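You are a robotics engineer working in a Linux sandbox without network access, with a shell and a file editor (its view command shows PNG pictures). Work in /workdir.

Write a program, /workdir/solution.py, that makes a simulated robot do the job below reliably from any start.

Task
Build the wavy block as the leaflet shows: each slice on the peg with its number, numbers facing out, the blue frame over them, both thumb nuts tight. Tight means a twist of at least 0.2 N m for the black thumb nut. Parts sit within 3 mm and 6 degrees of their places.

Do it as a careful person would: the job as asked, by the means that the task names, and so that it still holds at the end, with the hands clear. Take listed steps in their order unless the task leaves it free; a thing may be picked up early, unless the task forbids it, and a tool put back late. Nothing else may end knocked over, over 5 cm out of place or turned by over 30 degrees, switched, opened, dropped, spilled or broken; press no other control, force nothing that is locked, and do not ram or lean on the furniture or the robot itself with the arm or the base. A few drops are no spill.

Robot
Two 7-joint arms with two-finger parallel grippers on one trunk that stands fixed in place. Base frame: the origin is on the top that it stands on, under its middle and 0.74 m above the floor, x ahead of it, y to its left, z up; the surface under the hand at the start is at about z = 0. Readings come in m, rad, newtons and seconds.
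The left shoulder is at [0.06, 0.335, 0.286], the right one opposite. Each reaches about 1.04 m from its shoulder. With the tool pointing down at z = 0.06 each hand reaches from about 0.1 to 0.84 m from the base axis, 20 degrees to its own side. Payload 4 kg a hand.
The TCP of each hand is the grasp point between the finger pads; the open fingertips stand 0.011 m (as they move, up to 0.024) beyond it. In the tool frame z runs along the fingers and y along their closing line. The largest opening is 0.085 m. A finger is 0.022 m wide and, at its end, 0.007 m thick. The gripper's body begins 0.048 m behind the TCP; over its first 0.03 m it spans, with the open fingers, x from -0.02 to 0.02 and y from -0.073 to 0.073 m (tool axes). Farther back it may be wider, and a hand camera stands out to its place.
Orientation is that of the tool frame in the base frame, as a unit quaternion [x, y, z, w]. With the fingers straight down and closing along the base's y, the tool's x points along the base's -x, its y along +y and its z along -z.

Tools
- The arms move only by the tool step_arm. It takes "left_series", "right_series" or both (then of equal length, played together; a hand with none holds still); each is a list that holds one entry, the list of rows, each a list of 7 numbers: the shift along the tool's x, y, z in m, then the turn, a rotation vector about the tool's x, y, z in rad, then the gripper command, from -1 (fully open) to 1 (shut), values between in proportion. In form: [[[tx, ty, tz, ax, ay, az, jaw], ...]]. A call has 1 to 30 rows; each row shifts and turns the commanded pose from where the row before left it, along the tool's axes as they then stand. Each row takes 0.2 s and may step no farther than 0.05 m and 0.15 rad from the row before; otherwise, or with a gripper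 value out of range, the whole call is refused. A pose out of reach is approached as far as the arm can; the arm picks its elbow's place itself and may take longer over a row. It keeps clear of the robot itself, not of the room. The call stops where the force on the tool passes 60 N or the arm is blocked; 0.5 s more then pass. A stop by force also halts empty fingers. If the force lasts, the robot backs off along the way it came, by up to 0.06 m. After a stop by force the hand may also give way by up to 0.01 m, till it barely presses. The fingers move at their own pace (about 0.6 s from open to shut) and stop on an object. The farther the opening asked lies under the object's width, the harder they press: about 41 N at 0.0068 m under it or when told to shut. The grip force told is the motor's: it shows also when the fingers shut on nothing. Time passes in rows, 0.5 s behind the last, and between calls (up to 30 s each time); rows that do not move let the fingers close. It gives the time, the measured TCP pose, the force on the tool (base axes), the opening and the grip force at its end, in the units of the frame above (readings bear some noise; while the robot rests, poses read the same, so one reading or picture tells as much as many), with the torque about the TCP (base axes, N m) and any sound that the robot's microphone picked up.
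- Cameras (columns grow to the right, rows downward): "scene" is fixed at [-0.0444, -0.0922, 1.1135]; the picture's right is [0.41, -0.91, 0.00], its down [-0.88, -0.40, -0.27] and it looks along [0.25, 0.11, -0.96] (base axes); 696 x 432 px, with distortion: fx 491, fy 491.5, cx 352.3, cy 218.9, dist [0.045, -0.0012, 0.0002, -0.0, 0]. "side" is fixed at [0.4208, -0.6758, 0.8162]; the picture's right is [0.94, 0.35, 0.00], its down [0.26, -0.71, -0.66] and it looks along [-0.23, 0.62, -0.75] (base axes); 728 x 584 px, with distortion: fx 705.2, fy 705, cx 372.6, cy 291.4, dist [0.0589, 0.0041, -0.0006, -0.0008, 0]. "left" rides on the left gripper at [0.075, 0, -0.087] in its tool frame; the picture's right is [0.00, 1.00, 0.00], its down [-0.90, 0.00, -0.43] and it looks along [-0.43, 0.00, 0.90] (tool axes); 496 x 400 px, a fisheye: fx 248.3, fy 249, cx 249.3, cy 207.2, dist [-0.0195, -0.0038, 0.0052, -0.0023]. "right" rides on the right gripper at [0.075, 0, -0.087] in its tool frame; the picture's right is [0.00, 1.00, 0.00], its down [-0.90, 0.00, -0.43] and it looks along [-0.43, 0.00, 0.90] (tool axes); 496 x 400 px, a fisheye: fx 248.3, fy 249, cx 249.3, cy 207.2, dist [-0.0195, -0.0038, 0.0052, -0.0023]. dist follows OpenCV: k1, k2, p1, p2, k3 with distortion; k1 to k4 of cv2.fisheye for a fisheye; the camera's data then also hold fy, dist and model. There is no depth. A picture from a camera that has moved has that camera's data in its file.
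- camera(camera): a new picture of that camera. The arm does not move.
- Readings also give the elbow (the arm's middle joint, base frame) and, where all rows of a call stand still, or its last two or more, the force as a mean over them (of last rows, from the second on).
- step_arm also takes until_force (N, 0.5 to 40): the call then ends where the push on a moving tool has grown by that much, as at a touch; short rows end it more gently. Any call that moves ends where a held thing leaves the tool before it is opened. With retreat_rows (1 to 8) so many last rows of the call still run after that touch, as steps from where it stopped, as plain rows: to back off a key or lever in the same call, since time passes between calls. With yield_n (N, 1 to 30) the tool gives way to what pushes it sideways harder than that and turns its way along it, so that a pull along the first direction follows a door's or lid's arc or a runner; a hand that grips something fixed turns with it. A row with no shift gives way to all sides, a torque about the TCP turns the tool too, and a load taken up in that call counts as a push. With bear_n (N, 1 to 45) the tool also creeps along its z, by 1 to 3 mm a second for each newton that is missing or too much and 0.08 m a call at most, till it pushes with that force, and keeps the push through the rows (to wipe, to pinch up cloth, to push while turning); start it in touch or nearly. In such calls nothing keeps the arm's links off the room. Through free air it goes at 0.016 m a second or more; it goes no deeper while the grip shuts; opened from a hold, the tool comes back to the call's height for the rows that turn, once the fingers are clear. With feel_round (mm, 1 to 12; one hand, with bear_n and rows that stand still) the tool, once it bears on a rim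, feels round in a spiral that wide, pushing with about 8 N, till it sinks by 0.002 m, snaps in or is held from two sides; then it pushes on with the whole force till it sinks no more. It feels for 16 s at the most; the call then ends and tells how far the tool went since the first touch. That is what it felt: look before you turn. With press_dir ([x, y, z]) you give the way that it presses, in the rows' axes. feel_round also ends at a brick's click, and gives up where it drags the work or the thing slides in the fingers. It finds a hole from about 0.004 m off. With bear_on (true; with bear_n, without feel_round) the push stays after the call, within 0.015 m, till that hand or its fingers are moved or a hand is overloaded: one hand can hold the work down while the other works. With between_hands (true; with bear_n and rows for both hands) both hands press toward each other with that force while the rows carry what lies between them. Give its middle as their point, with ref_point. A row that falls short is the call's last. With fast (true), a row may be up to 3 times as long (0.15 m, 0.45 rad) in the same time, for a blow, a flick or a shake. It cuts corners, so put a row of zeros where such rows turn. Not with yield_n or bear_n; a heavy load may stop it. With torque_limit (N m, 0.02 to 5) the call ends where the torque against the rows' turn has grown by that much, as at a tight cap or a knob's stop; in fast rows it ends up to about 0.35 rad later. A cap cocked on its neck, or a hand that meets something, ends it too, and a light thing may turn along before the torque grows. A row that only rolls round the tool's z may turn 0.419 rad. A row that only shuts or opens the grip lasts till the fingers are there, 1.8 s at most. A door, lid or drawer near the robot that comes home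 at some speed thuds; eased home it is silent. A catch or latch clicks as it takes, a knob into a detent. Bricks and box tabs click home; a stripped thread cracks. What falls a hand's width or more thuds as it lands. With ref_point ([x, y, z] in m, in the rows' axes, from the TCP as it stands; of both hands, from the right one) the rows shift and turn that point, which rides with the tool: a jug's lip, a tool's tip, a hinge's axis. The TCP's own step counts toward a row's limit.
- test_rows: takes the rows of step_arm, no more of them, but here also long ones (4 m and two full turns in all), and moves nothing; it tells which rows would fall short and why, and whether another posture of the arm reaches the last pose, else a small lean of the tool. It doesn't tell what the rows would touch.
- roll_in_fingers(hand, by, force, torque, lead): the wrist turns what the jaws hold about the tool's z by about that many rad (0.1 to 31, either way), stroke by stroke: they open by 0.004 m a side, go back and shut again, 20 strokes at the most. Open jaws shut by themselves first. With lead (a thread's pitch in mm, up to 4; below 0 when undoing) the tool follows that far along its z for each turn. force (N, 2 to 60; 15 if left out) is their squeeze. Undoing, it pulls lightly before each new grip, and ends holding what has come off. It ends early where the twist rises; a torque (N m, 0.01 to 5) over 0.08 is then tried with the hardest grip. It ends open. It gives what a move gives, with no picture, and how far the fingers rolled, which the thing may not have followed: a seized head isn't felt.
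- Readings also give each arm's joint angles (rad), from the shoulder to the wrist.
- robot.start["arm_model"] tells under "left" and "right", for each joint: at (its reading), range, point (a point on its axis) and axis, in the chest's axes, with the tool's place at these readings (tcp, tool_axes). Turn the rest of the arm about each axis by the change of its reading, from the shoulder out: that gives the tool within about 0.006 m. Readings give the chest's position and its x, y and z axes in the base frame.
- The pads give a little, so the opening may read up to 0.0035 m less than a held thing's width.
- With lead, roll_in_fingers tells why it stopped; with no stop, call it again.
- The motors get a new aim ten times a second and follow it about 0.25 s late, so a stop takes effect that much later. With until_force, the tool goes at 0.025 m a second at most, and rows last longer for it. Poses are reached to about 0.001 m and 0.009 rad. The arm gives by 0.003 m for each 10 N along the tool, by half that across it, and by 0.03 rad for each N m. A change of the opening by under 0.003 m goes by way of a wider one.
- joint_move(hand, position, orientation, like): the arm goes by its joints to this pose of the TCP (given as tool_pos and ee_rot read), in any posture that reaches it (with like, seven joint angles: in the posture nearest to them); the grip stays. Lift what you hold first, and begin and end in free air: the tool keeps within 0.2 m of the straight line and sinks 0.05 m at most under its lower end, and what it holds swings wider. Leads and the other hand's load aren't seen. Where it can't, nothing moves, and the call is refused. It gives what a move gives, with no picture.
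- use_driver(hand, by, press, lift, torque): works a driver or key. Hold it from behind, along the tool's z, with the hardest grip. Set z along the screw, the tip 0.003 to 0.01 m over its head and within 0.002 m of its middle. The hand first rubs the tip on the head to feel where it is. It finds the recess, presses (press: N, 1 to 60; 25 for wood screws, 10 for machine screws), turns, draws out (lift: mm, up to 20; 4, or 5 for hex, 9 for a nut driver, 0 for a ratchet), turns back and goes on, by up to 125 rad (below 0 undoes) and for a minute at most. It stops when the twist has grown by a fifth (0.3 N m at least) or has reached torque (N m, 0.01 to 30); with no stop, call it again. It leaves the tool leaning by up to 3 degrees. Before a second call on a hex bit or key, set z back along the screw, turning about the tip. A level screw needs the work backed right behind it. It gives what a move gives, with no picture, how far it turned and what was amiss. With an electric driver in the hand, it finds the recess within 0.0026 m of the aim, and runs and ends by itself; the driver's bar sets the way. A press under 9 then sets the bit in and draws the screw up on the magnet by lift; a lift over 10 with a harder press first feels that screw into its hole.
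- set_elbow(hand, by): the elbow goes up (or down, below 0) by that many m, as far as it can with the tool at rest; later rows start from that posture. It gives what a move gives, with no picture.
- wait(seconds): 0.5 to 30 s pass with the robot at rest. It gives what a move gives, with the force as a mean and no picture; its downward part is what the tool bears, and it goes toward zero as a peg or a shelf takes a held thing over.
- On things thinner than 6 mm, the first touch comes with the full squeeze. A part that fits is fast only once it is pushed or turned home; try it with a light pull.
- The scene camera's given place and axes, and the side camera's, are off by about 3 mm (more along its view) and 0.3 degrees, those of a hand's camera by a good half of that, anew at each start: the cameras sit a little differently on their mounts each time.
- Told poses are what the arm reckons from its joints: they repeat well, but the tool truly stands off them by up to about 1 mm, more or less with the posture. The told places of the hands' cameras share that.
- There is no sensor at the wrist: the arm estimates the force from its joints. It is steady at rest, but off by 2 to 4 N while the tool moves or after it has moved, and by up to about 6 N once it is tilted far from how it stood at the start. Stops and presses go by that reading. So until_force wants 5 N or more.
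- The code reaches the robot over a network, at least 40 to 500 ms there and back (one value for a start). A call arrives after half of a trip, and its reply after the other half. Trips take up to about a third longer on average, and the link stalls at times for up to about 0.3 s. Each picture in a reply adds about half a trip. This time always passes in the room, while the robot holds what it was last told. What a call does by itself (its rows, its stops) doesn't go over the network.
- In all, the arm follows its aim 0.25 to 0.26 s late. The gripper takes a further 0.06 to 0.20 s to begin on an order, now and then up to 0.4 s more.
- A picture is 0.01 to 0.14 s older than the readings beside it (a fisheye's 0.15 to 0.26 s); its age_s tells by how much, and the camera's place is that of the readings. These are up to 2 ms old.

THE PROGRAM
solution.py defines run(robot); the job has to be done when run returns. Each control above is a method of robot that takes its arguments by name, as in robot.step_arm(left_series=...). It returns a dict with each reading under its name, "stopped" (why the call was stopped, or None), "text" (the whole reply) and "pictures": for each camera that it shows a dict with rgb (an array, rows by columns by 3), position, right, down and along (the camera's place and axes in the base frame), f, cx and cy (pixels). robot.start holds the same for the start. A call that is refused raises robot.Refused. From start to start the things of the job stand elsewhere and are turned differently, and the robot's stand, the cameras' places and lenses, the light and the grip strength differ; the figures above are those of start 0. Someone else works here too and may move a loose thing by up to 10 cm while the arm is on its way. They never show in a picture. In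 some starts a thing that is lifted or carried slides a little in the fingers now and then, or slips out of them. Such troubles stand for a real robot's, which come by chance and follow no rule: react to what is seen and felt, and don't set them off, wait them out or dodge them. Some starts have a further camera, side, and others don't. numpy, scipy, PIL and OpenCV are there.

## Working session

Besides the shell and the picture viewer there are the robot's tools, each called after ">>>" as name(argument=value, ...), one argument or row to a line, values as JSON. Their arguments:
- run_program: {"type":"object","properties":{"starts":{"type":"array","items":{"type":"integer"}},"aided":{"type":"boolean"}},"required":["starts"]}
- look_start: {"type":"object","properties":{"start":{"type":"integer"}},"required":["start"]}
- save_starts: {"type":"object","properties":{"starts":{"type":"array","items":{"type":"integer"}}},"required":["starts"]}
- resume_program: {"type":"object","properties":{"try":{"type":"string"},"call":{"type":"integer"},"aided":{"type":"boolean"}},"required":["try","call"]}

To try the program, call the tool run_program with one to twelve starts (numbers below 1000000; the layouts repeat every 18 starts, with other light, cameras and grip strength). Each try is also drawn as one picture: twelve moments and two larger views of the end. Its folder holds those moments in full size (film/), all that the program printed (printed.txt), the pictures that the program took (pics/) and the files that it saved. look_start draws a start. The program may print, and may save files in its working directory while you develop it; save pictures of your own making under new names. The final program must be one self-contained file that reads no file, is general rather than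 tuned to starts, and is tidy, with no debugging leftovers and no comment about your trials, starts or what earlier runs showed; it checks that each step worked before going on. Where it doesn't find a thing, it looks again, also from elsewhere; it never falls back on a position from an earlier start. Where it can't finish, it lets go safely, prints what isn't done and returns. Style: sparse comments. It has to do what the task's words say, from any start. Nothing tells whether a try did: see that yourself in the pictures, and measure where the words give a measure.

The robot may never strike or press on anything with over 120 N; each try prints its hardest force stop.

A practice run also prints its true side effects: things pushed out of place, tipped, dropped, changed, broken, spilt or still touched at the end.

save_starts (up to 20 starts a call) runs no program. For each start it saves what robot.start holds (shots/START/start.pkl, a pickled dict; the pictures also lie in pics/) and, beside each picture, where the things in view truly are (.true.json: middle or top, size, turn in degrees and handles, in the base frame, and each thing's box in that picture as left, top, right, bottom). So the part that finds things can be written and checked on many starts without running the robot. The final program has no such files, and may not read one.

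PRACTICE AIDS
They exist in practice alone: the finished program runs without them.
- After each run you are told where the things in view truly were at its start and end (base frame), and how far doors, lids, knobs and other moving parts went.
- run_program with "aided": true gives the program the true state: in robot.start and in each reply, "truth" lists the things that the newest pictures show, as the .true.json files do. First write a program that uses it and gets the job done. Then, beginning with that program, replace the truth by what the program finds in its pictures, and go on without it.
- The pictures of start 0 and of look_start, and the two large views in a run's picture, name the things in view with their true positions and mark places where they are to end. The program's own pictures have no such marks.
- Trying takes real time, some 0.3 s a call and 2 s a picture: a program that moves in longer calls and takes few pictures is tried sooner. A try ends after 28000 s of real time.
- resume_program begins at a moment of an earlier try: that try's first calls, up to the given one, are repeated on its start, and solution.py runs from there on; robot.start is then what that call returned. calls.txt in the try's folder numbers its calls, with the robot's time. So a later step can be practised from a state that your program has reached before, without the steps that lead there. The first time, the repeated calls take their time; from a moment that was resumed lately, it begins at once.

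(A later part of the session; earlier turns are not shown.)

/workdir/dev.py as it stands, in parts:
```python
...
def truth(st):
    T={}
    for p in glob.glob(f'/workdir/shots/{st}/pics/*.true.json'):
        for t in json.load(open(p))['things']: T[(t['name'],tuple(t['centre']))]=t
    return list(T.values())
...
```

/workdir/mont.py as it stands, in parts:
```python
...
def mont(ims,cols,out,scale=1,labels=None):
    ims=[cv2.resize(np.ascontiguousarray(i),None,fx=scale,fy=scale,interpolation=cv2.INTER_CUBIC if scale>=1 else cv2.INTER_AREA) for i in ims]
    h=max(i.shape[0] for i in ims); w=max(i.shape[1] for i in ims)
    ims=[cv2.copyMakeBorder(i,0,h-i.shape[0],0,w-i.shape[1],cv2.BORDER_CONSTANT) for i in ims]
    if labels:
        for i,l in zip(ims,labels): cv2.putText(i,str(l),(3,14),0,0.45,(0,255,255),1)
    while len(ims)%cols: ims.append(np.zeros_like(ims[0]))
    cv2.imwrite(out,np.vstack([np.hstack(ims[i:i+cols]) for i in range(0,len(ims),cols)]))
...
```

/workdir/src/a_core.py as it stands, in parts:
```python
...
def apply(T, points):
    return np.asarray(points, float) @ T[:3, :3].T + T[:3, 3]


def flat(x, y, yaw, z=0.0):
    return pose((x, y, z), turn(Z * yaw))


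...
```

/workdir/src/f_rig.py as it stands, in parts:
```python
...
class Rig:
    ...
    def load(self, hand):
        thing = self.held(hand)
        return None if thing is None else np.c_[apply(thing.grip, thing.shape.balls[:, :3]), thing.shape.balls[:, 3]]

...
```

```bash
cd /workdir && cat src/f_rig.py src/z_debug.py exp1.py dev.py mont.py
```

```text
# ---------------------------------------------------------------- moving without touching

class Trouble(Exception):
    """A step did not go as planned."""


class Thing:
    def __init__(self, name, shape, T=None):
        self.name, self.shape, self.T = name, shape, T
        self.hand = self.grip = None
        self.placed = False

    @property
    def middle(self):
        return apply(self.T, self.shape.middle)


def box_distance(points, T, boxes):
    local = (points - T[:3, 3]) @ T[:3, :3]
    out = np.abs(local[..., None, :] - boxes.mean(1)) - (boxes[:, 1] - boxes[:, 0]) / 2
    return (np.linalg.norm(np.maximum(out, 0), axis=-1) + np.minimum(out.max(-1), 0)).min(-1)


def rod_distance(points, a, b, radius):
    way = np.subtract(b, a)
    part = np.clip((points - a) @ way / (way @ way), 0, 1)
    return np.linalg.norm(points - a - part[..., None] * way, axis=-1) - radius


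def ball_distance(points, centres, radii):
    squares = (points ** 2).sum(-1)[..., None] - 2 * points @ np.swapaxes(centres, -1, -2)
    return (np.sqrt(np.maximum(squares + (centres ** 2).sum(-1)[..., None, :], 0)) - radii).min(-1)


MAST_FOOT = np.array([[(-0.115, -0.03, 0.06), (0.078, 0.03, 0.108)]])
ROBOT_RODS = [((0, 0, -0.01), (0, 0, 0.03), 0.05), ((0, 0, 0.1), (-0.15, 0, 1.0), 0.022),
              ((0.06, 0.33, 0), (0.06, 0.33, 0.286), 0.05), ((0.06, -0.33, 0), (0.06, -0.33, 0.286), 0.05)]
SELF_MARGIN, TRAVEL_MARGIN = 0.006, 0.012
POSTURES = [(swivel, flip) for flip in (False, True) for swivel in (0.0, 0.45, -0.45, 0.9, -0.9)]


class Rig:
    """The robot, with what is known of the room around it."""

    def __init__(self, robot):
        self.robot, self.state = robot, dict(robot.start)
        chest = np.array(self.state["chest position"], float)
        self.arms = {h: Arm(self.state["arm_model"][h], chest) for h in HANDS}
        self.aim = {h: self.tool(h) for h in HANDS}
        self.opening = dict.fromkeys(HANDS, WIDEST)
        self.mount = {h: np.eye(4) for h in HANDS}
        self.things, self.fixtures = [], []
        self.random = np.random.default_rng(0)

    def joints(self, hand):
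        return np.array(self.state[hand + "_joint angles"], float)

    def tool(self, hand):
        return pose(self.state[hand + "_tool_pos"], Rotation.from_quat(self.state[hand + "_ee_rot"]).as_matrix())

    def width(self, hand):
        return float(np.clip(self.state[hand + "_gripper_width"], 0, WIDEST))

    def force(self, hand):
        return np.array(self.state[hand + "_ft_force"], float)

    def held(self, hand):
        return next((t for t in self.things if t.hand == hand), None)

    def around(self, *skip):
        return [(t.shape, t.T) for t in self.things if t.T is not None and t.hand is None and t not in skip]

    def body(self, hand):
        centres, radii = self.arms[hand].balls(self.joints(hand), self.width(hand))
        return np.c_[centres[0], radii]

    # Clearance and postures

    def room_distance(self, points, skip=()):
        distance = points[..., 2].copy()
        for T, boxes in [(T, shape.hull) for shape, T in self.around(*skip)] + self.fixtures:
            rough = box_distance(points, T, np.array([[boxes[:, 0].min(0), boxes[:, 1].max(0)]]))
            if len(boxes) > 1:
                near = rough < 0.04
                rough[near] = box_distance(points[near], T, boxes)
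            distance = np.minimum(distance, rough)
        return distance

    @staticmethod
    def stand_distance(points):
        return np.min([box_distance(points, np.eye(4), MAST_FOOT)]
                      + [rod_distance(points, *rod) for rod in ROBOT_RODS], axis=0)

    def clearance(self, hand, q, opening, load=None, skip=(), other=True):
        centres, radii = self.arms[hand].balls(q, opening, load)
        points, size = centres[:, UPPER_BALLS:], radii[UPPER_BALLS:]
        distance = np.minimum(self.room_distance(points, skip), self.stand_distance(points) - SELF_MARGIN) - size
        own = ball_distance(centres[:, ARM_BALLS:], centres[:, :UPPER_BALLS], radii[:UPPER_BALLS]) - radii[ARM_BALLS:]
        mast = rod_distance(centres[:, :UPPER_BALLS], *ROBOT_RODS[1]) - radii[:UPPER_BALLS]
        least = np.min([distance.min(1), own.min(1), mast.min(1)], axis=0)
        if other:
            body = self.body(HANDS[hand == "left"])
            least = np.minimum(least, (ball_distance(centres, body[:, :3], body[:, 3]) - radii).min(1) - 0.015)
        return least

    def load(self, hand):
        thing = self.held(hand)
        return None if thing is None else np.c_[apply(thing.grip, thing.shape.balls[:, :3]), thing.shape.balls[:, 3]]

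    def posture(self, hand, poses, opening, skip=(), margin=0.003, near=None, roll=0.0, other=True):
        """The best joint angles for the first of these poses from which the rest follow in a straight move.

        Returns the angles and their cost, or None."""
        arm, count = self.arms[hand], len(poses)
        swivel, flip = np.repeat(POSTURES, count, axis=0).T
        q, slack = arm.inverse(np.tile(poses, (len(POSTURES), 1, 1)), swivel, flip > 0)
        q, slack = q.reshape(-1, count, 7), slack.reshape(-1, count).min(1)
        good = (slack > 0.06) & (np.abs(q[..., 5]).min(1) > 0.15) & (np.ptp(q, axis=1).max(1) < 1.0)
        good &= np.abs(q[..., 6]).max(1) < arm.range[6, 1] - roll
        if not good.any():
            return None
        q, slack = q[good], slack[good]
        room = self.clearance(hand, q.reshape(-1, 7), opening, skip=skip, other=other).reshape(-1, count).min(1)
        start = self.joints(hand) if near is None else near
        cost = 0.15 * np.abs(q[:, 0] - start).max(1) + 0.5 * np.abs(q[:, 0, 2]) + 0.3 * (q[:, 0, 5] < 0)
        cost += 4 * np.maximum(0.2 - slack, 0) + 60 * np.maximum(0.012 - room, 0) + np.where(room > margin, 0, np.inf)
        best = cost.argmin()
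        return (q[best, 0], cost[best]) if np.isfinite(cost[best]) else None

    def route(self, hand, goal):
        arm, start = self.arms[hand], self.joints(hand)
        opening, load = self.width(hand), self.load(hand)
        ends = self.clearance(hand, [start, goal], opening, load)

        def free(a, b):
            q = np.linspace(a, b, int(np.abs(a - b).max() / 0.04) + 3)
            margin = np.full(len(q), TRAVEL_MARGIN)
            for end, room in zip((start, goal), ends):
                margin = np.minimum(margin, room - 0.002 + 0.04 * np.abs(q - end).max(1))
            return (self.clearance(hand, q, opening, load) > margin).all()

        if free(start, goal):
            return [goal]
        tools = arm.forward([start, goal])[0]
        out, back = [], []
        for spread in (0.15, 0.3, 0.5, 0.8):
            stops = start + self.random.uniform(0, 1, (40, 1)) * (goal - start)
            stops += self.random.normal(0, spread, stops.shape)
            for q, T in zip((start, goal), tools):
                lifts = [pose(self.random.normal(0, 0.1 * spread, 3) + Z * 0.25 * spread) @ T for _ in range(6)]
                stops = np.r_[stops, arm.inverse(lifts, q[2], q[5] < 0)[0]]
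            stops = stops[(arm.slack(stops) > 0.05) & (self.clearance(hand, stops, opening, load) > 0.03)]
            for stop in sorted(stops, key=lambda s: np.linalg.norm(s - start) + np.linalg.norm(s - goal))[:25]:
                first, second = free(start, stop), free(stop, goal)
                if first and second:
                    return [stop, goal]
                out += [stop] * bool(first)
                back += [stop] * bool(second)
            for a, b in sorted(itertools.product(out, back), key=lambda pair: np.linalg.norm(pair[0] - pair[1]))[:30]:
                if free(a, b):
                    return [a, b, goal]
        raise Trouble(f"no free way for the {hand} hand")

    # Commands

    def call(self, control, **arguments):
        try:
            reply = getattr(self.robot, control)(**arguments)
        except self.robot.Refused as refusal:
            raise Trouble(f"{control} was refused: {refusal}") from None
        self.state.update(reply)
        return reply

    def jaw(self, hand):
        return float(1 - 2 * self.opening[hand] / WIDEST)

    def settle(self, hand, aim):
        """Notes where the hand was sent, or where it is if it did not get there; tells whether it did."""
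        shift, angle = gap(aim, self.tool(hand))
        arrived = not self.state["stopped"] and shift < 0.006 and angle < 0.05
        self.aim[hand] = aim if arrived else self.tool(hand)
        return arrived

    def rows(self, hand, T, count):
        start = self.aim[hand]
        shift, spin_by = (T[:3, 3] - start[:3, 3]) / count, untwist(inv(start) @ T)[3:] / count
        return [[*((start[:3, :3] @ turn(spin_by * i)).T @ shift).tolist(), *spin_by.tolist(), self.jaw(hand)]
                for i in range(count)]

    def line(self, hand, T, step=0.03, **how):
        shift, angle = gap(self.aim[hand], T)
        count = min(30, int(max(shift / step, angle / 0.12)) + 1)
        self.call("step_arm", **{hand + "_series": [self.rows(hand, T, count)]}, **how)
        return self.settle(hand, T)

    def grip(self, hand, opening):
        self.opening[hand] = float(np.clip(opening, 0, WIDEST))
        self.call("step_arm", **{hand + "_series": [self.rows(hand, self.aim[hand], 1)]})

    def swing(self, hand, q):
        arm = self.arms[hand]
        path = arm.forward(np.linspace(self.joints(hand), q, 21))[0]
        points, T = path[:, :3, 3], path[-1]
        if (np.linalg.norm(points - np.linspace(points[0], points[-1], 21), axis=1).max() > 0.14
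                or points[:, 2].min() < min(points[0, 2], points[-1, 2]) - 0.035):
            self.swing(hand, (self.joints(hand) + q) / 2)
            return self.swing(hand, q)
        self.call("joint_move", hand=hand, position=T[:3, 3].tolist(), like=q.tolist(),
                  orientation=Rotation.from_matrix(T[:3, :3]).as_quat().tolist())
        if not self.settle(hand, T):
            raise Trouble(f"the {hand} arm stopped on its way: {self.state['stopped']}")

    def travel(self, hand, q):
        for stop in self.route(hand, q):
            self.swing(hand, stop)

    def picture(self, camera):
        return self.read(camera, self.call("camera", camera=camera)["pictures"][camera])

    def read(self, camera, data):
        rods = [np.c_[np.linspace(a, b, int(np.linalg.norm(np.subtract(a, b)) / r) + 2), np.full(
            int(np.linalg.norm(np.subtract(a, b)) / r) + 2, r)] for a, b, r in ROBOT_RODS]
        bracket = np.c_[np.linspace((-0.09, 0, 0.09), (0.055, 0, 0.09), 8), np.full(8, 0.034)]
        bodies = [self.body(h) + (0, 0, 0, 0.001) for h in HANDS]
        picture = Picture(data, np.concatenate([*rods, bracket, *bodies]), camera if camera in HANDS else None)
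        if camera in HANDS:
            picture.T = picture.told @ self.mount[camera]
        return picture
import pickle, time
np.set_printoptions(precision=4, suppress=True, linewidth=200)
_read, _call = Rig.read, Rig.call
_n = [0, 0]
def _dread(self, camera, data):
    p = _read(self, camera, data)
    _n[0] += 1
    pickle.dump(dict(data=data, balls=p.balls, hand=p.hand, T=p.T, state={k: v for k, v in self.state.items() if k not in ('pictures', 'truth')}, aim=self.aim,
                     things=[(t.name, t.T, t.hand, t.grip, t.placed) for t in self.things]), open(f'p{_n[0]:03d}.pkl', 'wb'))
    print(f'   picture p{_n[0]:03d} {camera}')
    return p
def _dcall(self, control, **a):
    r = _call(self, control, **a)
    _n[1] += 1
    h = a.get('hand') or ('left' if 'left_series' in a else 'right')
    if control != 'camera':
        extra = {k: v for k, v in a.items() if not k.endswith('series') and k not in ('hand', 'position', 'orientation', 'like')}
        known = ('stopped', 'text', 'time_s', 'truth', 'pictures', 'chest position', 'chest axes')
        more = {k: v for k, v in r.items() if k not in known and not k.startswith(('left_', 'right_')) and 'joints allow' not in k}
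        print(f"   #{_n[1]} {r.get('time_s')} {control} {h} {extra or ''} p={r.get(h + '_tool_pos')} F={r.get(h + '_ft_force')} M={r.get(h + '_moment')} w={r.get(h + '_gripper_width')} g={r.get(h + '_grasp_force')}",
              r['stopped'] or '', more or '')
    return r
Rig.read, Rig.call = _dread, _dcall
def run(robot):
    rig = Rig(robot)
    T = robot.start['truth']; T = T['things'] if isinstance(T, dict) else T
    sl = [Thing(f'slice {i+1}', SLICES[i+1], flat(*t['centre'][:2], np.radians(t['yaw']))) for i, t in enumerate([t for t in T if t['name'] == 'block slice'])]
    nuts = [Thing('nut', NUT, flat(*t['centre'][:2], 0)) for t in T if 'nut' in t['name']]
    frame = Thing('frame', FRAME, flat(0.423, 0.06, np.radians(-88)))
    plate = Thing('plate', PLATE, flat(0.29, 0.06, -np.pi / 2, PLATE_TOP * MM))
    rig.things = sl + nuts + [frame, plate, Thing('leaflet', LEAFLET, flat(0.487, 0.048, -np.pi / 2) @ LEAFLET_LEAN)]
    def park(h):
        rig.travel(h, rig.posture(h, [tool_down((0.35, 0.45 if h == 'left' else -0.36, 0.3), 0)], WIDEST)[0])
    plates = {}
    for h in HANDS:
        park(HANDS[h == 'left'])
        pics = []
        for k in range(4):
            yaw = (np.pi - k * np.pi / 2) * (1 if h == 'left' else -1)
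            Tt = tool_down(plate.T[:3, 3] + Z * 0.12 - 0.02 * np.array([np.cos(yaw), np.sin(yaw), 0]), yaw)
            rig.travel(h, rig.posture(h, [Tt], WIDEST)[0]); pics.append(rig.picture(h))
        plates[h], rig.mount[h], s = fit_mount(plate.T, pics, rig.around(plate))
        print(h, untwist(plates[h]), untwist(rig.mount[h]) * 1000, s)
        if h == 'left':
            rig.line(h, raised(rig.aim[h], -0.06))
            for d in [0 * X] + [X * 0.3] * 4 + [-X * 0.3] * 4 + [Y * 0.3] * 4:
                rig.line(h, pose(d * MM) @ rig.aim[h]); p = rig.picture(h)
                Tp = fit(PLATE, plates[h], [p], ANYHOW)[0]
                seen = plates[h] @ inv(Tp) @ p.tool
                print('aim', rig.aim[h][:3, 3] * 1000, 'told', (rig.tool(h) - rig.aim[h])[:3, 3] * 1000, 'cam', (p.tool - rig.aim[h])[:3, 3] * 1000, 'seen', (seen - rig.aim[h])[:3, 3] * 1000)
            rig.line(h, raised(rig.aim[h], 0.06))
    for n in (1, 2, 3):
        t = sl[n - 1]; h = 'left' if t.T[1, 3] > 0 else 'right'
        park(HANDS[h == 'left'])
        G = tool_down((0.005, 0, max(0.038, t.shape.high[2] - 0.018)), 0)
        rig.grip(h, 0.074)
        q = rig.posture(h, [raised(t.T @ G, 0.09), t.T @ G], 0.074, skip=[t])
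        print('posture', n, q)
        if q is None: continue
        rig.travel(h, q[0]); p = rig.picture(h)
        T0 = t.T; t.T, s, w = fit(t.shape, t.T, [p], ON_TABLE, others=rig.around(t)); print('fit', untwist(inv(T0) @ t.T) * 1000, s, w)
        rig.line(h, raised(t.T @ G, 0.05)); rig.line(h, t.T @ G, until_force=10); rig.grip(h, 0); t.hand, t.grip = h, inv(G)
        rig.line(h, raised(rig.aim[h], 0.09))
        goal = plates[h] @ pose(((n - 4.5) * PITCH * MM, 0, 0))
        def look():
            p = rig.picture(h)
            Ts, s, w = fit(t.shape, p.tool @ t.grip, [p], ANYHOW, axes=p.tool[:3, :3]); print('in hand', untwist(inv(p.tool @ inv(G)) @ Ts) * 1000, s, w)
            t.grip = inv(p.tool) @ Ts
            Tp, s, w = fit(PLATE, plates[h], [p], np.array([.001, .001, .001, .004, .004, .004]), reaches=(3, 2, 1.5), others=rig.around(plate) + [(t.shape, Ts)])
            print('plate', untwist(inv(plates[h]) @ Tp) * 1000, s, w, 'cam-aim', untwist(inv(rig.aim[h]) @ p.tool) * 1000)
            return Tp @ pose(((n - 4.5) * PITCH * MM, 0, 0)), Ts
        rig.travel(h, rig.posture(h, [goal @ pose((0.004, 0, 0.085)) @ G, goal @ G], 0.052)[0])
        goal, Ts = look()
        rig.line(h, goal @ pose((0.003, 0, 0.013)) @ inv(t.grip), until_force=10)
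        goal, Ts = look()
        M = inv(Ts) @ rig.aim[h]
        rig.line(h, goal @ pose((0, 0, 0.011)) @ M)
        goal2, Ts = look(); print('error', untwist(inv(goal2) @ Ts) * 1000)
        rig.line(h, goal @ pose((0, 0, -0.003)) @ M, step=0.003, until_force=8)
        print('height', untwist(inv(goal) @ rig.tool(h) @ t.grip) * 1000)
        goal2, Ts = look(); print('error', untwist(inv(goal2) @ Ts) * 1000)
        rig.grip(h, 0.066); t.hand = None; t.T = goal
        rig.line(h, raised(rig.aim[h], 0.07))
        p = rig.picture(h); Ts, s, w = fit(t.shape, t.T, [p], ANYHOW, others=rig.around(t, plate)); print('seated', untwist(inv(goal) @ Ts) * 1000, s, w)
import pickle,glob,json,sys,os,time
for f in sorted(glob.glob('/workdir/src/[a-y]_*.py')): exec(compile(open(f).read(),f,'exec'))
from mont import mont,nat
np.set_printoptions(precision=4,suppress=True,linewidth=170)
def loadv(f):
    r=pickle.load(open(f,'rb')); h,p=list(r['pictures'].items())[0]
    v=View(p,h); v.name=f.split('/')[-1][:-4]; v.reply=r
    return v
def virt(v,target,half,n=300,up=Z):
    a=unit(np.array(target)-v.eye); d=np.linalg.norm(np.array(target)-v.eye)
    r=unit(np.cross(a,up)); dn=np.cross(a,r); g=np.linspace(-half,half,n)
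    P=np.array(target)+g[None,:,None]*r+g[:,None,None]*dn
    uv=v.project(P).astype(np.float32)
    im=cv2.remap(v.rgb,uv[...,0],uv[...,1],cv2.INTER_CUBIC)[:,:,::-1]
    def proj(Q):
        Q=np.asarray(Q,float)-v.eye; Q=Q*d/(Q@a)[...,None]
        return (np.stack([Q@r,Q@dn],-1)+half)/(2*half)*(n-1)
    return np.ascontiguousarray((255*(im/255.)**0.8).astype(np.uint8)),proj
def truth(st):
    T={}
    for p in glob.glob(f'/workdir/shots/{st}/pics/*.true.json'):
        for t in json.load(open(p))['things']: T[(t['name'],tuple(t['centre']))]=t
    return list(T.values())
def loadp(f,width=None):
    r=pickle.load(open(f,'rb')); h,p=list(r['pictures'].items())[0]
    tool=View(p).T@inv(CAMERA_IN_TOOL)
    b=hand_balls(r.get(h+'_gripper_width',0.085) if width is None else width); b[:,:3]=apply(tool,b[:,:3]); b[:,3]+=0.001
    v=Picture(p,h,tool,b); v.name=f.split('/')[-1][:-4]; v.reply=r
    return v
def overlay(v,items,target=None,half=0.05,n=400,reach=2,up=Z):
    if target is not None: im,proj=virt(v,target,half,n,up)
    else:
        S=n/v.width; im=cv2.resize((255*(v.rgb[:,:,::-1]/255.)**0.7).astype(np.uint8),None,fx=S,fy=S,interpolation=cv2.INTER_CUBIC); proj=lambda Q:(v.project(Q)+.5)*S-.5
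    for shape,T in items:
        e=v.edges(shape,T,reach,[o for o in items if o[1] is not T])
        if not len(e.index): continue
        for u,f,o in zip(proj(apply(T,e.points)),e.found,e.offset):
            cv2.circle(im,tuple(np.int32(np.round(u))),1,(0,255,0) if f>0.3 and abs(o)<0.7 else (0,0,255),-1)
    return im
import pickle,cv2,numpy as np,glob,sys,re
def load(f):
    if f.endswith('.png'): return cv2.imread(f)
    r=pickle.load(open(f,'rb'))
    p=list(r['pictures'].values())[0] if 'pictures' in r else r
    return p['rgb'][:,:,::-1]
def nat(s): return [int(t) if t.isdigit() else t for t in re.split(r'(\d+)',s)]
def mont(ims,cols,out,scale=1,labels=None):
    ims=[cv2.resize(np.ascontiguousarray(i),None,fx=scale,fy=scale,interpolation=cv2.INTER_CUBIC if scale>=1 else cv2.INTER_AREA) for i in ims]
    h=max(i.shape[0] for i in ims); w=max(i.shape[1] for i in ims)
    ims=[cv2.copyMakeBorder(i,0,h-i.shape[0],0,w-i.shape[1],cv2.BORDER_CONSTANT) for i in ims]
    if labels:
        for i,l in zip(ims,labels): cv2.putText(i,str(l),(3,14),0,0.45,(0,255,255),1)
    while len(ims)%cols: ims.append(np.zeros_like(ims[0]))
    cv2.imwrite(out,np.vstack([np.hstack(ims[i:i+cols]) for i in range(0,len(ims),cols)]))
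if __name__=='__main__':
    out,cols,scale,flip=sys.argv[1],int(sys.argv[2]),float(sys.argv[3]),int(sys.argv[4])
    fs=[f for a in sys.argv[5:] for f in sorted(glob.glob(a),key=nat)]
    ims=[load(f) for f in fs]
    if flip: ims=[i[::-1,::-1] for i in ims]
    ims=[(255*(i/255.)**0.75).astype(np.uint8) for i in ims]
    mont(ims,cols,out,scale,[f.split('/')[-1][:-4] for f in fs])
```

View /workdir/start0/pics/000_scene.png

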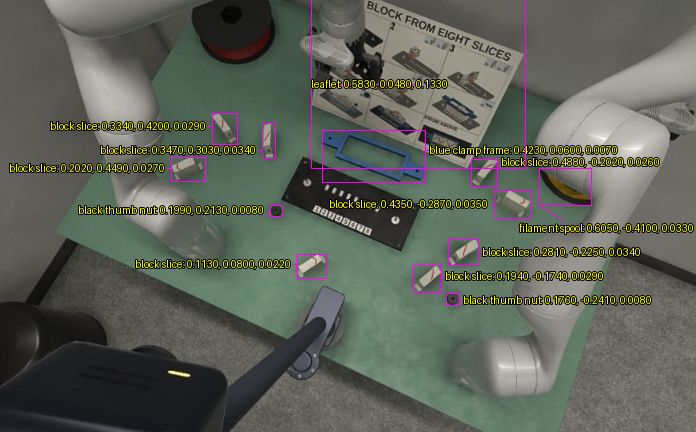

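View /workdir/start0/pics/000_side.png

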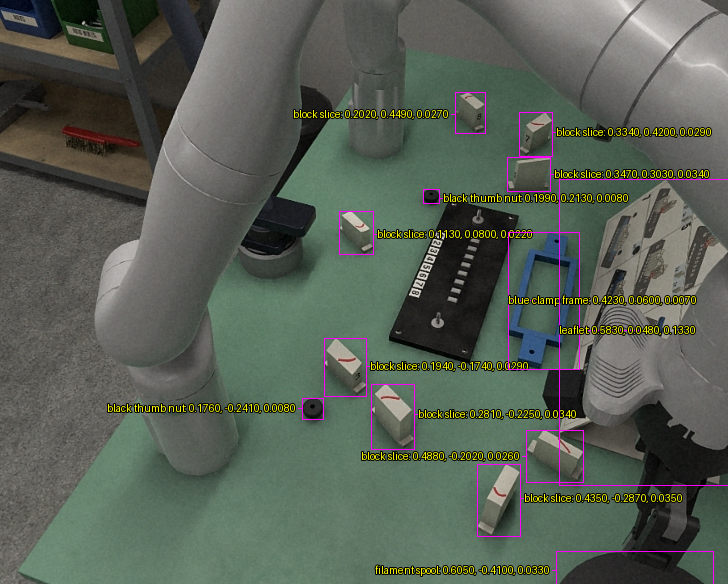

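```bash
cd /workdir && cat runs/005_start0/printed.txt | cut -c1-260 | head -120; ls runs/005_start0; ls shots/0 shots/0/pics; cat shots/0/pics/*scene*.true.json | head -c 2500
```

```text
   #1 8.8 joint_move right  p=[0.3502, -0.3601, 0.2998] F=[2.3, 0.1, 0.7] M=[0.1, 0.35, 0.21] w=0.0851 g=0.0  
   #2 11.4 joint_move left  p=[0.3097, 0.0596, 0.1312] F=[1.0, 0.8, 1.1] M=[-0.05, 0.27, -0.21] w=0.0851 g=0.2  
   picture p001 left
   #4 26.1 joint_move left  p=[0.2899, 0.0403, 0.1309] F=[0.7, 0.4, -0.7] M=[-0.05, 0.09, -0.18] w=0.0851 g=0.1  
   picture p002 left
   #6 31.6 joint_move left  p=[0.2701, 0.0603, 0.1318] F=[1.2, -1.0, -0.6] M=[0.11, 0.22, -0.08] w=0.0851 g=0.1  
   picture p003 left
   #8 37.3 joint_move left  p=[0.2901, 0.0798, 0.1312] F=[1.1, 0.8, -0.4] M=[-0.21, 0.09, -0.11] w=0.0851 g=0.2  
   picture p004 left
left [ 0.2896  0.06    0.0115 -0.0001 -0.0001 -1.5712] [-0.9049 -1.3223  0.441   1.9262 -0.0745  0.0584] 0.8984225619940088
   #10 39.0 step_arm left  p=[0.2901, 0.0802, 0.0711] F=[0.6, -0.9, 0.2] M=[0.06, -0.01, 0.01] w=0.0851 g=0.1  
   #11 39.9 step_arm left  p=[0.29, 0.0803, 0.0711] F=[0.9, -1.0, 0.6] M=[0.06, 0.06, -0.03] w=0.0851 g=0.1  
   picture p005 left
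aim [289.9584  80.0217  71.5   ] told [ 0.0416  0.2783 -0.4   ] cam [-0.5138  0.1528  0.264 ] seen [-0.4033  0.2891  0.1474]
   #13 40.9 step_arm left  p=[0.29, 0.0803, 0.0712] F=[0.8, -1.1, 0.5] M=[0.08, 0.02, -0.04] w=0.0851 g=0.1  
   picture p006 left
aim [290.2584  80.0217  71.5   ] told [-0.2584  0.2783 -0.3   ] cam [-0.8194  0.1528  0.2639] seen [-0.734   0.1961  0.1897]
   #15 41.9 step_arm left  p=[0.29, 0.0803, 0.0712] F=[0.8, -1.0, 0.6] M=[0.08, 0.03, -0.04] w=0.0851 g=0.0  
   picture p007 left
aim [290.5584  80.0217  71.5   ] told [-0.5584  0.2783 -0.3   ] cam [-1.1232  0.1528  0.2639] seen [-1.012   0.1973  0.182 ]
   #17 43.0 step_arm left  p=[0.2913, 0.0798, 0.0714] F=[0.8, -1.0, 0.3] M=[-0.03, 0.04, 0.02] w=0.0851 g=0.1  
   picture p008 left
aim [290.8584  80.0217  71.5   ] told [ 0.4416 -0.2217 -0.1   ] cam [-0.7612 -0.1964  0.1075] seen [-0.46   -0.0224  0.1269]
   #19 44.2 step_arm left  p=[0.2908, 0.0798, 0.0715] F=[0.5, -0.9, 0.2] M=[-0.02, 0.03, 0.0] w=0.0851 g=0.1  
   picture p009 left
aim [291.1584  80.0217  71.5   ] told [-0.3584 -0.2217  0.    ] cam [-0.9285 -0.2239  0.284 ] seen [-0.8717 -0.2546  0.3611]
   #21 45.2 step_arm left  p=[0.2908, 0.0798, 0.0715] F=[1.1, -0.8, 0.0] M=[-0.04, 0.14, 0.0] w=0.0851 g=0.1  
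   picture p010 left
aim [290.8584  80.0217  71.5   ] told [-0.0584 -0.2217  0.    ] cam [-0.6428 -0.216   0.2907] seen [-0.5746 -0.2502  0.319 ]
   #23 46.3 step_arm left  p=[0.2908, 0.0798, 0.0715] F=[0.7, -1.0, 0.1] M=[-0.02, 0.09, 0.03] w=0.0851 g=0.0  
   picture p011 left
aim [290.5584  80.0217  71.5   ] told [ 0.2416 -0.2217  0.    ] cam [-0.3384 -0.216   0.2907] seen [-0.2842 -0.2629  0.3245]
   #25 47.3 step_arm left  p=[0.2908, 0.0798, 0.0715] F=[1.0, -1.2, 0.1] M=[0.02, 0.09, 0.02] w=0.0851 g=0.1  
   picture p012 left
aim [290.2584  80.0217  71.5   ] told [ 0.5416 -0.2217  0.    ] cam [-0.0384 -0.216   0.2907] seen [ 0.0329 -0.2694  0.3271]
   #27 48.4 step_arm left  p=[0.2897, 0.0793, 0.0713] F=[0.9, -0.9, 0.7] M=[-0.01, 0.04, -0.03] w=0.0851 g=0.0  
   picture p013 left
aim [289.9584  80.0217  71.5   ] told [-0.2584 -0.7217 -0.2   ] cam [-0.8092 -0.8356  0.174 ] seen [-0.5642 -0.745   0.1511]
   #29 49.4 step_arm left  p=[0.2895, 0.0806, 0.0714] F=[1.3, -0.5, 0.3] M=[-0.11, 0.14, -0.03] w=0.0851 g=0.1  
   picture p014 left
aim [289.9584  80.3217  71.5   ] told [-0.4584  0.2783 -0.1   ] cam [-0.9398  0.0645  0.2739] seen [-1.0369 -0.0345  0.2172]
   #31 50.4 step_arm left  p=[0.2896, 0.0804, 0.0715] F=[1.6, -0.3, 0.3] M=[-0.17, 0.15, -0.01] w=0.0851 g=0.1  
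   picture p015 left
aim [289.9584  80.6217  71.5   ] told [-0.3584 -0.2217  0.    ] cam [-0.936  -0.2355  0.2739] seen [-1.0009 -0.3941  0.2882]
   #33 51.5 step_arm left  p=[0.2905, 0.0808, 0.0714] F=[1.0, 0.1, 0.1] M=[-0.23, 0.05, -0.01] w=0.0851 g=0.0  
   picture p016 left
aim [289.9584  80.9217  71.5   ] told [ 0.5416 -0.1217 -0.1   ] cam [-0.1428 -0.1355  0.2739] seen [ 0.0037 -0.2511  0.2893]
   #35 52.5 step_arm left  p=[0.2904, 0.0808, 0.0714] F=[1.0, 0.1, 0.1] M=[-0.27, 0.04, 0.02] w=0.0851 g=0.0  
   picture p017 left
aim [289.9584  81.2217  71.5   ] told [ 0.4416 -0.4217 -0.1   ] cam [-0.1276 -0.4337  0.2756] seen [-0.1202 -0.5574  0.2038]
   #37 54.0 step_arm left  p=[0.29, 0.0816, 0.1323] F=[1.1, -0.5, 1.2] M=[0.12, 0.28, -0.2] w=0.0851 g=0.1  
   #38 57.8 joint_move left  p=[0.3498, 0.4499, 0.3001] F=[0.6, -0.8, 1.0] M=[0.03, 0.08, -0.07] w=0.0851 g=0.0  
   #39 64.5 joint_move right  p=[0.3097, 0.0604, 0.1315] F=[0.1, -2.0, -0.6] M=[0.25, -0.01, -0.04] w=0.0851 g=0.1  
   picture p018 right
   #41 79.1 joint_move right  p=[0.2896, 0.0803, 0.1313] F=[0.0, -1.9, -0.5] M=[0.26, 0.07, 0.15] w=0.0851 g=0.0  
   picture p019 right
   #43 84.6 joint_move right  p=[0.27, 0.0601, 0.1316] F=[0.9, 0.9, -2.5] M=[-0.15, 0.12, 0.21] w=0.0851 g=0.0  
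   picture p020 right
   #45 90.2 joint_move right  p=[0.2894, 0.04, 0.1314] F=[0.9, -0.6, -0.5] M=[-0.02, 0.17, 0.07] w=0.0851 g=0.0  
   picture p021 right
right [ 0.2917  0.0593  0.0115 -0.0001 -0.0001 -1.5713] [ 0.1846  0.1126  2.1639 -0.9776  2.3043  1.0857] 0.8777947358077663
   #47 91.5 joint_move left  p=[0.3498, 0.4499, 0.3001] F=[1.1, 0.3, 1.4] M=[-0.2, 0.2, -0.09] w=0.0851 g=0.0  
   #48 92.5 step_arm right  p=[0.2894, 0.04, 0.1314] F=[0.8, -0.4, -0.8] M=[0.05, 0.17, 0.19] w=0.0739 g=0.1  
posture 1 (array([ 0.2972,  0.537 ,  0.    ,  1.7643, -0.    ,  0.8403,  1.0118]), np.float64(0.10437633927052149))
   #49 95.2 joint_move right  p=[0.4888, -0.1968, 0.1278] F=[1.2, -0.1, -0.5] M=[-0.11, 0.19, 0.22] w=0.0745 g=0.1  
   picture p022 right
fit [-0.5057 -0.9145 -0.3019 -0.5744 -0.7515 -2.1319] 0.867423475592963 106.0
   #51 96.4 step_arm right  p=[0.4896, -0.1986, 0.0877] F=[-0.9, -0.3, -2.3] M=[-0.03, -0.01, 0.15] w=0.0745 g=0.2  
   #52 99.0 step_arm right {'until_force': 10} p=[0.4896, -0.1976, 0.0377] F=[-1.0, -0.1, -0.4] M=[0.07, 0.08, 0.23] w=0.0739 g=0.0  
   #53 100.8 step_arm right  p=[0.4895, -0.1977, 0.038] F=[0.3, -0.4, -0.8] M=[0.1, 0.14, 0.29] w=0.0521 g=40.3  
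   #54 102.2 step_arm right  p=[0.4896, -0.1983, 0.1284] F=[0.6, -1.5, -2.4] M=[0.18, 0.19, 0.12] w=0.0521 g=40.4  
   #55 113.6 joint_move right  p=[0.2917, 0.1154, 0.1342] F=[0.6, -0.8, -1.0] M=[0.03, 0.01, 0.27] w=0.0521 g=40.6  
   picture p023 right
in hand [ -0.976   -0.3334  -1.0072  -0.2417 -10.2925  -4.5304] 0.8599293503619676 80.0
plate [ 0.1059 -0.4321 -0.1743  0.0314 -0.0149 -0.1682] 0.866058208597805 153.9 cam-aim [ 0.2462 -1.0967  0.6576  0.0047 -2.2229  3.0523]
   #57 117.3 step_arm right {'until_force': 10} p=[0.2917, 0.1149, 0.0637] F=[0.8, -0.5, -2.7] M=[-0.05, 0.16, 0.03] w=0.0521 g=40.9  
   picture p024 right
in hand [-0.4976 -0.3516 -0.0637 -9.3955 -1.7098  0.6624] 0.8487783121693999 71.0
plate [-0.4021 -0.1618  0.2191  1.005   0.6272 -0.3862] 0.8481368054935157 147.60000000000002 cam-aim [ 0.2404 -1.2627 -0.2703  1.3559  2.8246  0.6864]
   #59 118.4 step_arm right  p=[0.2899, 0.1194, 0.0609] F=[0.9, -1.1, -1.3] M=[0.21, 0.13, 0.3] w=0.0521 g=39.9  
   picture p025 right
in hand [-0.6143 -0.3524 -0.3045 -8.1968 -4.7744 -0.6811] 0.809434566785198 75.0
plate [-0.1229 -0.5105 -0.3052  1.091   1.2054  0.1246] 0.8405190019253415 145.70000000000005 cam-aim [ 0.1324 -0.7587  0.0098  4.5643  1.8583 -4.5377]
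error [-0.548  -0.0228 10.9671  4.3416 -2.7129  3.3486]
   #61 120.2 step_arm right {'until_force': 8} p=[0.2904, 0.1202, 0.0499] F=[1.4, -1.3, 6.2] M=[-0.09, 0.51, 0.24] w=0.0521 g=41.3  
height [-1.2196 -1.2793 -0.1555 -2.1093 -1.0462  3.0491]
   picture p026 right
in hand [ -0.6196  -0.4521  -0.2037 -11.1652  -3.0568   5.1253] 0.8091593555648192 73.0
plate [-0.0042 -0.5749  0.0775  0.8735  0.1169 -0.3267] 0.8358579905084076 137.8 cam-aim [-0.161  -1.2729 -3.2662 -1.0333  2.0387 -4.6811]
error [-0.9356  0.1828  0.0362 -3.9993 -0.1173  9.7832]
   #63 122.0 step_arm right  p=[0.2904, 0.1201, 0.0498] F=[-0.1, -0.4, 0.0] M=[-0.02, 0.04, 0.0] w=0.0655 g=0.1  
   #64 123.2 step_arm right  p=[0.2902, 0.1198, 0.1164] F=[0.2, 0.4, -2.4] M=[-0.2, 0.04, 0.09] w=0.0655 g=0.0  
   picture p027 right
seated [ 0.0637  0.1085 -0.8816  3.8311  4.149  -0.0876] 0.7943791275667423 104.0
   #66 132.2 joint_move right  p=[0.3503, -0.3603, 0.2994] F=[-1.6, -1.8, -1.2] M=[0.24, -0.2, 0.14] w=0.0655 g=0.1  
   #67 133.3 step_arm left  p=[0.3498, 0.4499, 0.3001] F=[0.3, 0.0, 0.6] M=[0.01, 0.06, -0.07] w=0.0745 g=0.1  
posture 2 None
   #68 134.4 joint_move left  p=[0.3498, 0.4499, 0.3001] F=[0.2, 0.2, 0.6] M=[0.0, 0.04, -0.07] w=0.0745 g=0.1  
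   #69 135.4 step_arm right  p=[0.3503, -0.36, 0.2998] F=[-0.3, -0.7, 0.0] M=[-0.07, 0.05, 0.19] w=0.0748 g=0.1  
posture 3 None
calls.txt
film
film.png
p001.pkl
p002.pkl
p003.pkl
p004.pkl
p005.pkl
p006.pkl
p007.pkl
p008.pkl
p009.pkl
p010.pkl
p011.pkl
p012.pkl
p013.pkl
p014.pkl
p015.pkl
p016.pkl
p017.pkl
p018.pkl
p019.pkl
p020.pkl
p021.pkl
p022.pkl
p023.pkl
p024.pkl
p025.pkl
p026.pkl
p027.pkl
pics
printed.txt
solution.py
shots/0:
pics
start.pkl

shots/0/pics:
000_left.json
000_left.png
000_left.true.json
000_right.json
000_right.png
000_right.true.json
000_scene.json
000_scene.png
000_scene.true.json
000_side.json
000_side.png
000_side.true.json
{"time_s": 0.0, "things": [{"name": "block slice", "centre": [0.488, -0.202, 0.026], "size": [0.018, 0.068, 0.051], "yaw": 75.0, "tilt": 0, "foot_top_z": [0.0, 0.051], "box": [471, 159, 497, 187]}, {"name": "block slice", "centre": [0.113, 0.08, 0.022], "size": [0.018, 0.068, 0.044], "yaw": -122.0, "tilt": 0, "foot_top_z": [0.0, 0.045], "box": [297, 254, 326, 278]}, {"name": "block slice", "centre": [0.194, -0.174, 0.029], "size": [0.018, 0.068, 0.057], "yaw": 64.0, "tilt": 0, "foot_top_z": [0.0, 0.057], "box": [413, 265, 441, 292]}, {"name": "block slice", "centre": [0.347, 0.303, 0.034], "size": [0.018, 0.068, 0.068], "yaw": -67.0, "tilt": 0, "foot_top_z": [0.0, 0.068], "box": [262, 123, 275, 158]}, {"name": "block slice", "centre": [0.435, -0.287, 0.035], "size": [0.018, 0.068, 0.07], "yaw": 168.0, "tilt": 0, "foot_top_z": [0.0, 0.07], "box": [494, 190, 530, 218]}, {"name": "block slice", "centre": [0.281, -0.225, 0.034], "size": [0.018, 0.068, 0.068], "yaw": -123.0, "tilt": 0, "foot_top_z": [0.0, 0.068], "box": [448, 239, 478, 265]}, {"name": "block slice", "centre": [0.334, 0.42, 0.029], "size": [0.018, 0.068, 0.057], "yaw":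 -28.0, "tilt": 0, "foot_top_z": [0.0, 0.058], "box": [212, 113, 237, 144]}, {"name": "block slice", "centre": [0.202, 0.449, 0.027], "size": [0.018, 0.068, 0.053], "yaw": 51.0, "tilt": 0, "foot_top_z": [0.0, 0.053], "box": [171, 157, 205, 181]}, {"name": "blue clamp frame", "centre": [0.423, 0.06, 0.007], "size": [0.26, 0.076, 0.014], "yaw": -88.0, "tilt": 0, "foot_top_z": [0.0, 0.014], "box": [322, 130, 425, 182]}, {"name": "black thumb nut", "centre": [0.199, 0.213, 0.008], "size": [0.026, 0.026, 0.015], "yaw": -46.0, "tilt": 0, "foot_top_z": [0.0, 0.015], "box": [270, 205, 282, 216]}, {"name": "black thumb nut", "centre": [0.176, -0.241, 0.008], "size": [0.026, 0.026, 0.015], "yaw": -80.0, "tilt": 0, "foot_top_z": [0.0, 0.015], "box": [446, 293, 459, 305]}, {"name": "leaflet", "centre": [0.583, 0.048, 0.133], "size": [0.42, 0.193, 0.265], "yaw": -90.0, "tilt": 0, "foot_top_z": [0.0, 0.265], "box": [311, -2, 525, 168]}, {"name": "filament spool", "centre": [0.605, -0.41, 0.033], "size": [0.2, 0.2, 0.065], "yaw": 90.0, "tilt": 0, "foot_top_z": [0.0, 0.065], "box": [539, 168, 591, 205]}]}
```

```bash
cd /workdir && cat > t8.py <<'E'
from dev import *
ims=[]
for st in range(18):
    ims.append(cv2.imread(f'shots/{st}/pics/000_scene.png') if os.path.exists(f'shots/{st}/pics/000_scene.png') else None)
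    s=pickle.load(open(f'shots/{st}/start.pkl','rb'))
    p=s['pictures']['scene']; ims[-1]=np.ascontiguousarray(p['rgb'][:,:,::-1])
    print(st,list(s['pictures']),p['rgb'].shape,np.round(p['position'],2),round(p['f']), s['chest position'], s['left_tool_pos'], s['right_tool_pos'])
mont(ims[:9],3,'v/all_a.png',0.75,list(range(9)));mont(ims[9:],3,'v/all_b.png',0.75,list(range(9,18)))
E
python3 t8.py
```

```text
0 ['scene', 'right', 'left', 'side'] (432, 696, 3) [-0.04 -0.09  1.11] 491 [-0.0001, 0.0001, 0.2857] [0.4381, 0.1408, 0.2837] [0.535, -0.3733, 0.2921]
1 ['scene', 'right', 'left', 'side'] (432, 696, 3) [0.01 0.06 1.04] 414 [0.0, -0.0001, 0.2857] [0.5412, -0.0574, 0.2858] [0.3926, -0.5941, 0.3016]
2 ['scene', 'right', 'left', 'side'] (432, 696, 3) [ 0.07 -0.25  1.06] 336 [0.0002, 0.0002, 0.2857] [0.4417, 0.1275, 0.2753] [0.4855, -0.2451, 0.322]
3 ['scene', 'right', 'left', 'side'] (432, 696, 3) [-0.1   0.1   1.02] 442 [-0.0, 0.0, 0.2855] [0.3672, 0.0818, 0.34] [0.5438, -0.3587, 0.2684]
4 ['scene', 'right', 'left', 'side'] (432, 696, 3) [-0.03  0.01  1.05] 516 [-0.0, 0.0001, 0.2858] [0.4253, 0.1757, 0.3218] [0.4156, -0.1961, 0.3539]
5 ['scene', 'right', 'left', 'side'] (432, 696, 3) [-0.01 -0.19  1.02] 497 [0.0, 0.0001, 0.2857] [0.5384, 0.0751, 0.3258] [0.3707, -0.2721, 0.3192]
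6 ['scene', 'right', 'left', 'side'] (432, 696, 3) [0.09 0.04 1.05] 539 [0.0001, 0.0001, 0.2858] [0.4599, 0.0175, 0.3604] [0.3838, -0.4299, 0.3082]
7 ['scene', 'right', 'left', 'side'] (432, 696, 3) [ 0.04 -0.11  1.05] 386 [0.0001, 0.0, 0.2858] [0.3949, 0.2355, 0.3022] [0.4475, -0.1039, 0.2643]
8 ['scene', 'right', 'left', 'side'] (432, 696, 3) [-0.09  0.35  1.1 ] 381 [-0.0, 0.0001, 0.2858] [0.4391, 0.1361, 0.2952] [0.4134, -0.2014, 0.3433]
9 ['scene', 'right', 'left', 'side'] (432, 696, 3) [-0.07 -0.29  1.39] 574 [0.0001, 0.0001, 0.2858] [0.4426, 0.1251, 0.3252] [0.4594, -0.2911, 0.3225]
10 ['scene', 'right', 'left', 'side'] (432, 696, 3) [-0.04  0.13  1.04] 476 [0.0002, 0.0001, 0.2858] [0.46, -0.0184, 0.36] [0.4181, -0.4678, 0.2721]
11 ['scene', 'right', 'left', 'side'] (432, 696, 3) [ 0.07 -0.02  1.11] 465 [0.0001, -0.0001, 0.2857] [0.5429, -0.0233, 0.2867] [0.4603, -0.4794, 0.3492]
12 ['scene', 'right', 'left', 'side'] (432, 696, 3) [-0.03  0.03  0.99] 444 [0.0001, 0.0001, 0.2859] [0.5395, -0.0662, 0.2964] [0.4315, -0.4551, 0.2528]
13 ['scene', 'right', 'left', 'side'] (432, 696, 3) [0.08 0.08 1.07] 374 [-0.0001, -0.0001, 0.2858] [0.4986, 0.2171, 0.2673] [0.4334, -0.153, 0.3437]
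14 ['scene', 'right', 'left', 'side'] (432, 696, 3) [-0.1  -0.14  1.11] 512 [0.0001, 0.0001, 0.2858] [0.539, 0.0686, 0.3223] [0.4571, -0.4634, 0.2922]
15 ['scene', 'right', 'left', 'side'] (432, 696, 3) [0.08 0.15 1.09] 394 [0.0, 0.0, 0.2859] [0.4915, 0.2312, 0.2943] [0.4971, -0.2215, 0.2822]
16 ['scene', 'right', 'left', 'side'] (432, 696, 3) [ 0.11 -0.27  1.02] 536 [0.0, -0.0, 0.2859] [0.3636, 0.0973, 0.3418] [0.4675, -0.2772, 0.3008]
17 ['scene', 'right', 'left', 'side'] (432, 696, 3) [-0.12  0.1   1.09] 431 [-0.0001, -0.0, 0.2857] [0.4531, -0.0782, 0.3164] [0.4593, -0.4749, 0.3585]
```

View /workdir/v/all_a.png

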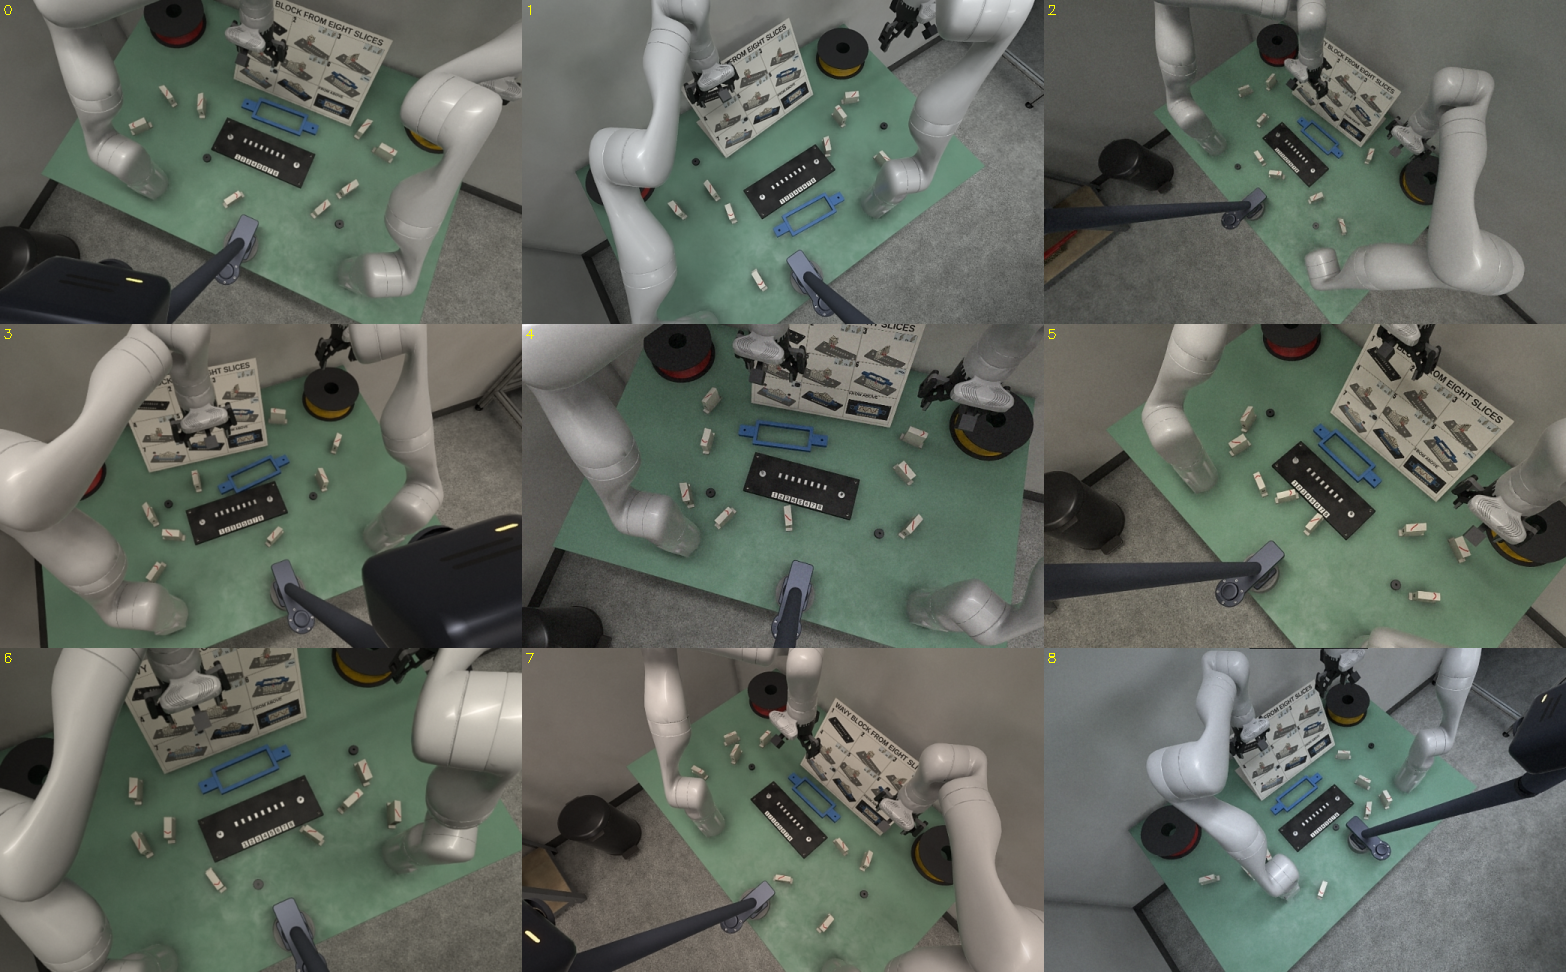

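```bash
cd /workdir && cat > t9.py <<'E'
from dev import *
ims=[]
S=420
def px(p): p=np.asarray(p); return np.int32(np.round(np.stack([(0.72-p[...,1])*S*0.95,(0.8-p[...,0])*S*0.95],-1)))
for st in range(18):
    im=np.full((370,580,3),255,np.uint8)
    for t in truth(st):
        c=np.array(t['centre']); s=np.array(t['size'])/2; T=flat(c[0],c[1],np.radians(t['yaw']))
        P=apply(T,[(-s[0],-s[1],0),(s[0],-s[1],0),(s[0],s[1],0),(-s[0],s[1],0)])
        col={'block slice':(0,0,255),'black thumb nut':(0,0,0),'blue clamp frame':(255,0,0)}.get(t['name'],(128,128,128))
        cv2.polylines(im,[px(P)],True,col,1)
    for y in (-.335,.335):
        cv2.circle(im,tuple(px([.06,y])),int(.05*S),(0,128,0),1); cv2.circle(im,tuple(px([.06,y])),int(.234*S*.95),(0,200,0),1)
    cv2.circle(im,tuple(px([0,0])),int(.05*S),(0,128,0),1)
    cv2.rectangle(im,(0,0),(579,369),(0,0,0),1)
    ims.append(im)
    n=[t['name'] for t in truth(st)]
    print(st,n.count('block slice'),n.count('black thumb nut'),n.count('blue clamp frame'),[ (t['name'],t['tilt']) for t in truth(st) if t['tilt']])
mont(ims,4,'v/plan.png',0.68,list(range(18)))
E
python3 t9.py
```

```text
0 8 2 1 []
1 8 2 1 []
2 8 2 1 []
3 8 2 1 []
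4 8 2 1 []
5 8 2 1 []
6 8 2 1 []
7 8 2 1 []
8 8 2 1 []
9 8 2 1 []
10 8 2 1 []
11 8 2 1 []
12 8 2 1 []
13 8 2 1 []
14 8 2 1 []
15 8 2 1 []
16 8 2 1 []
17 8 2 1 []
```

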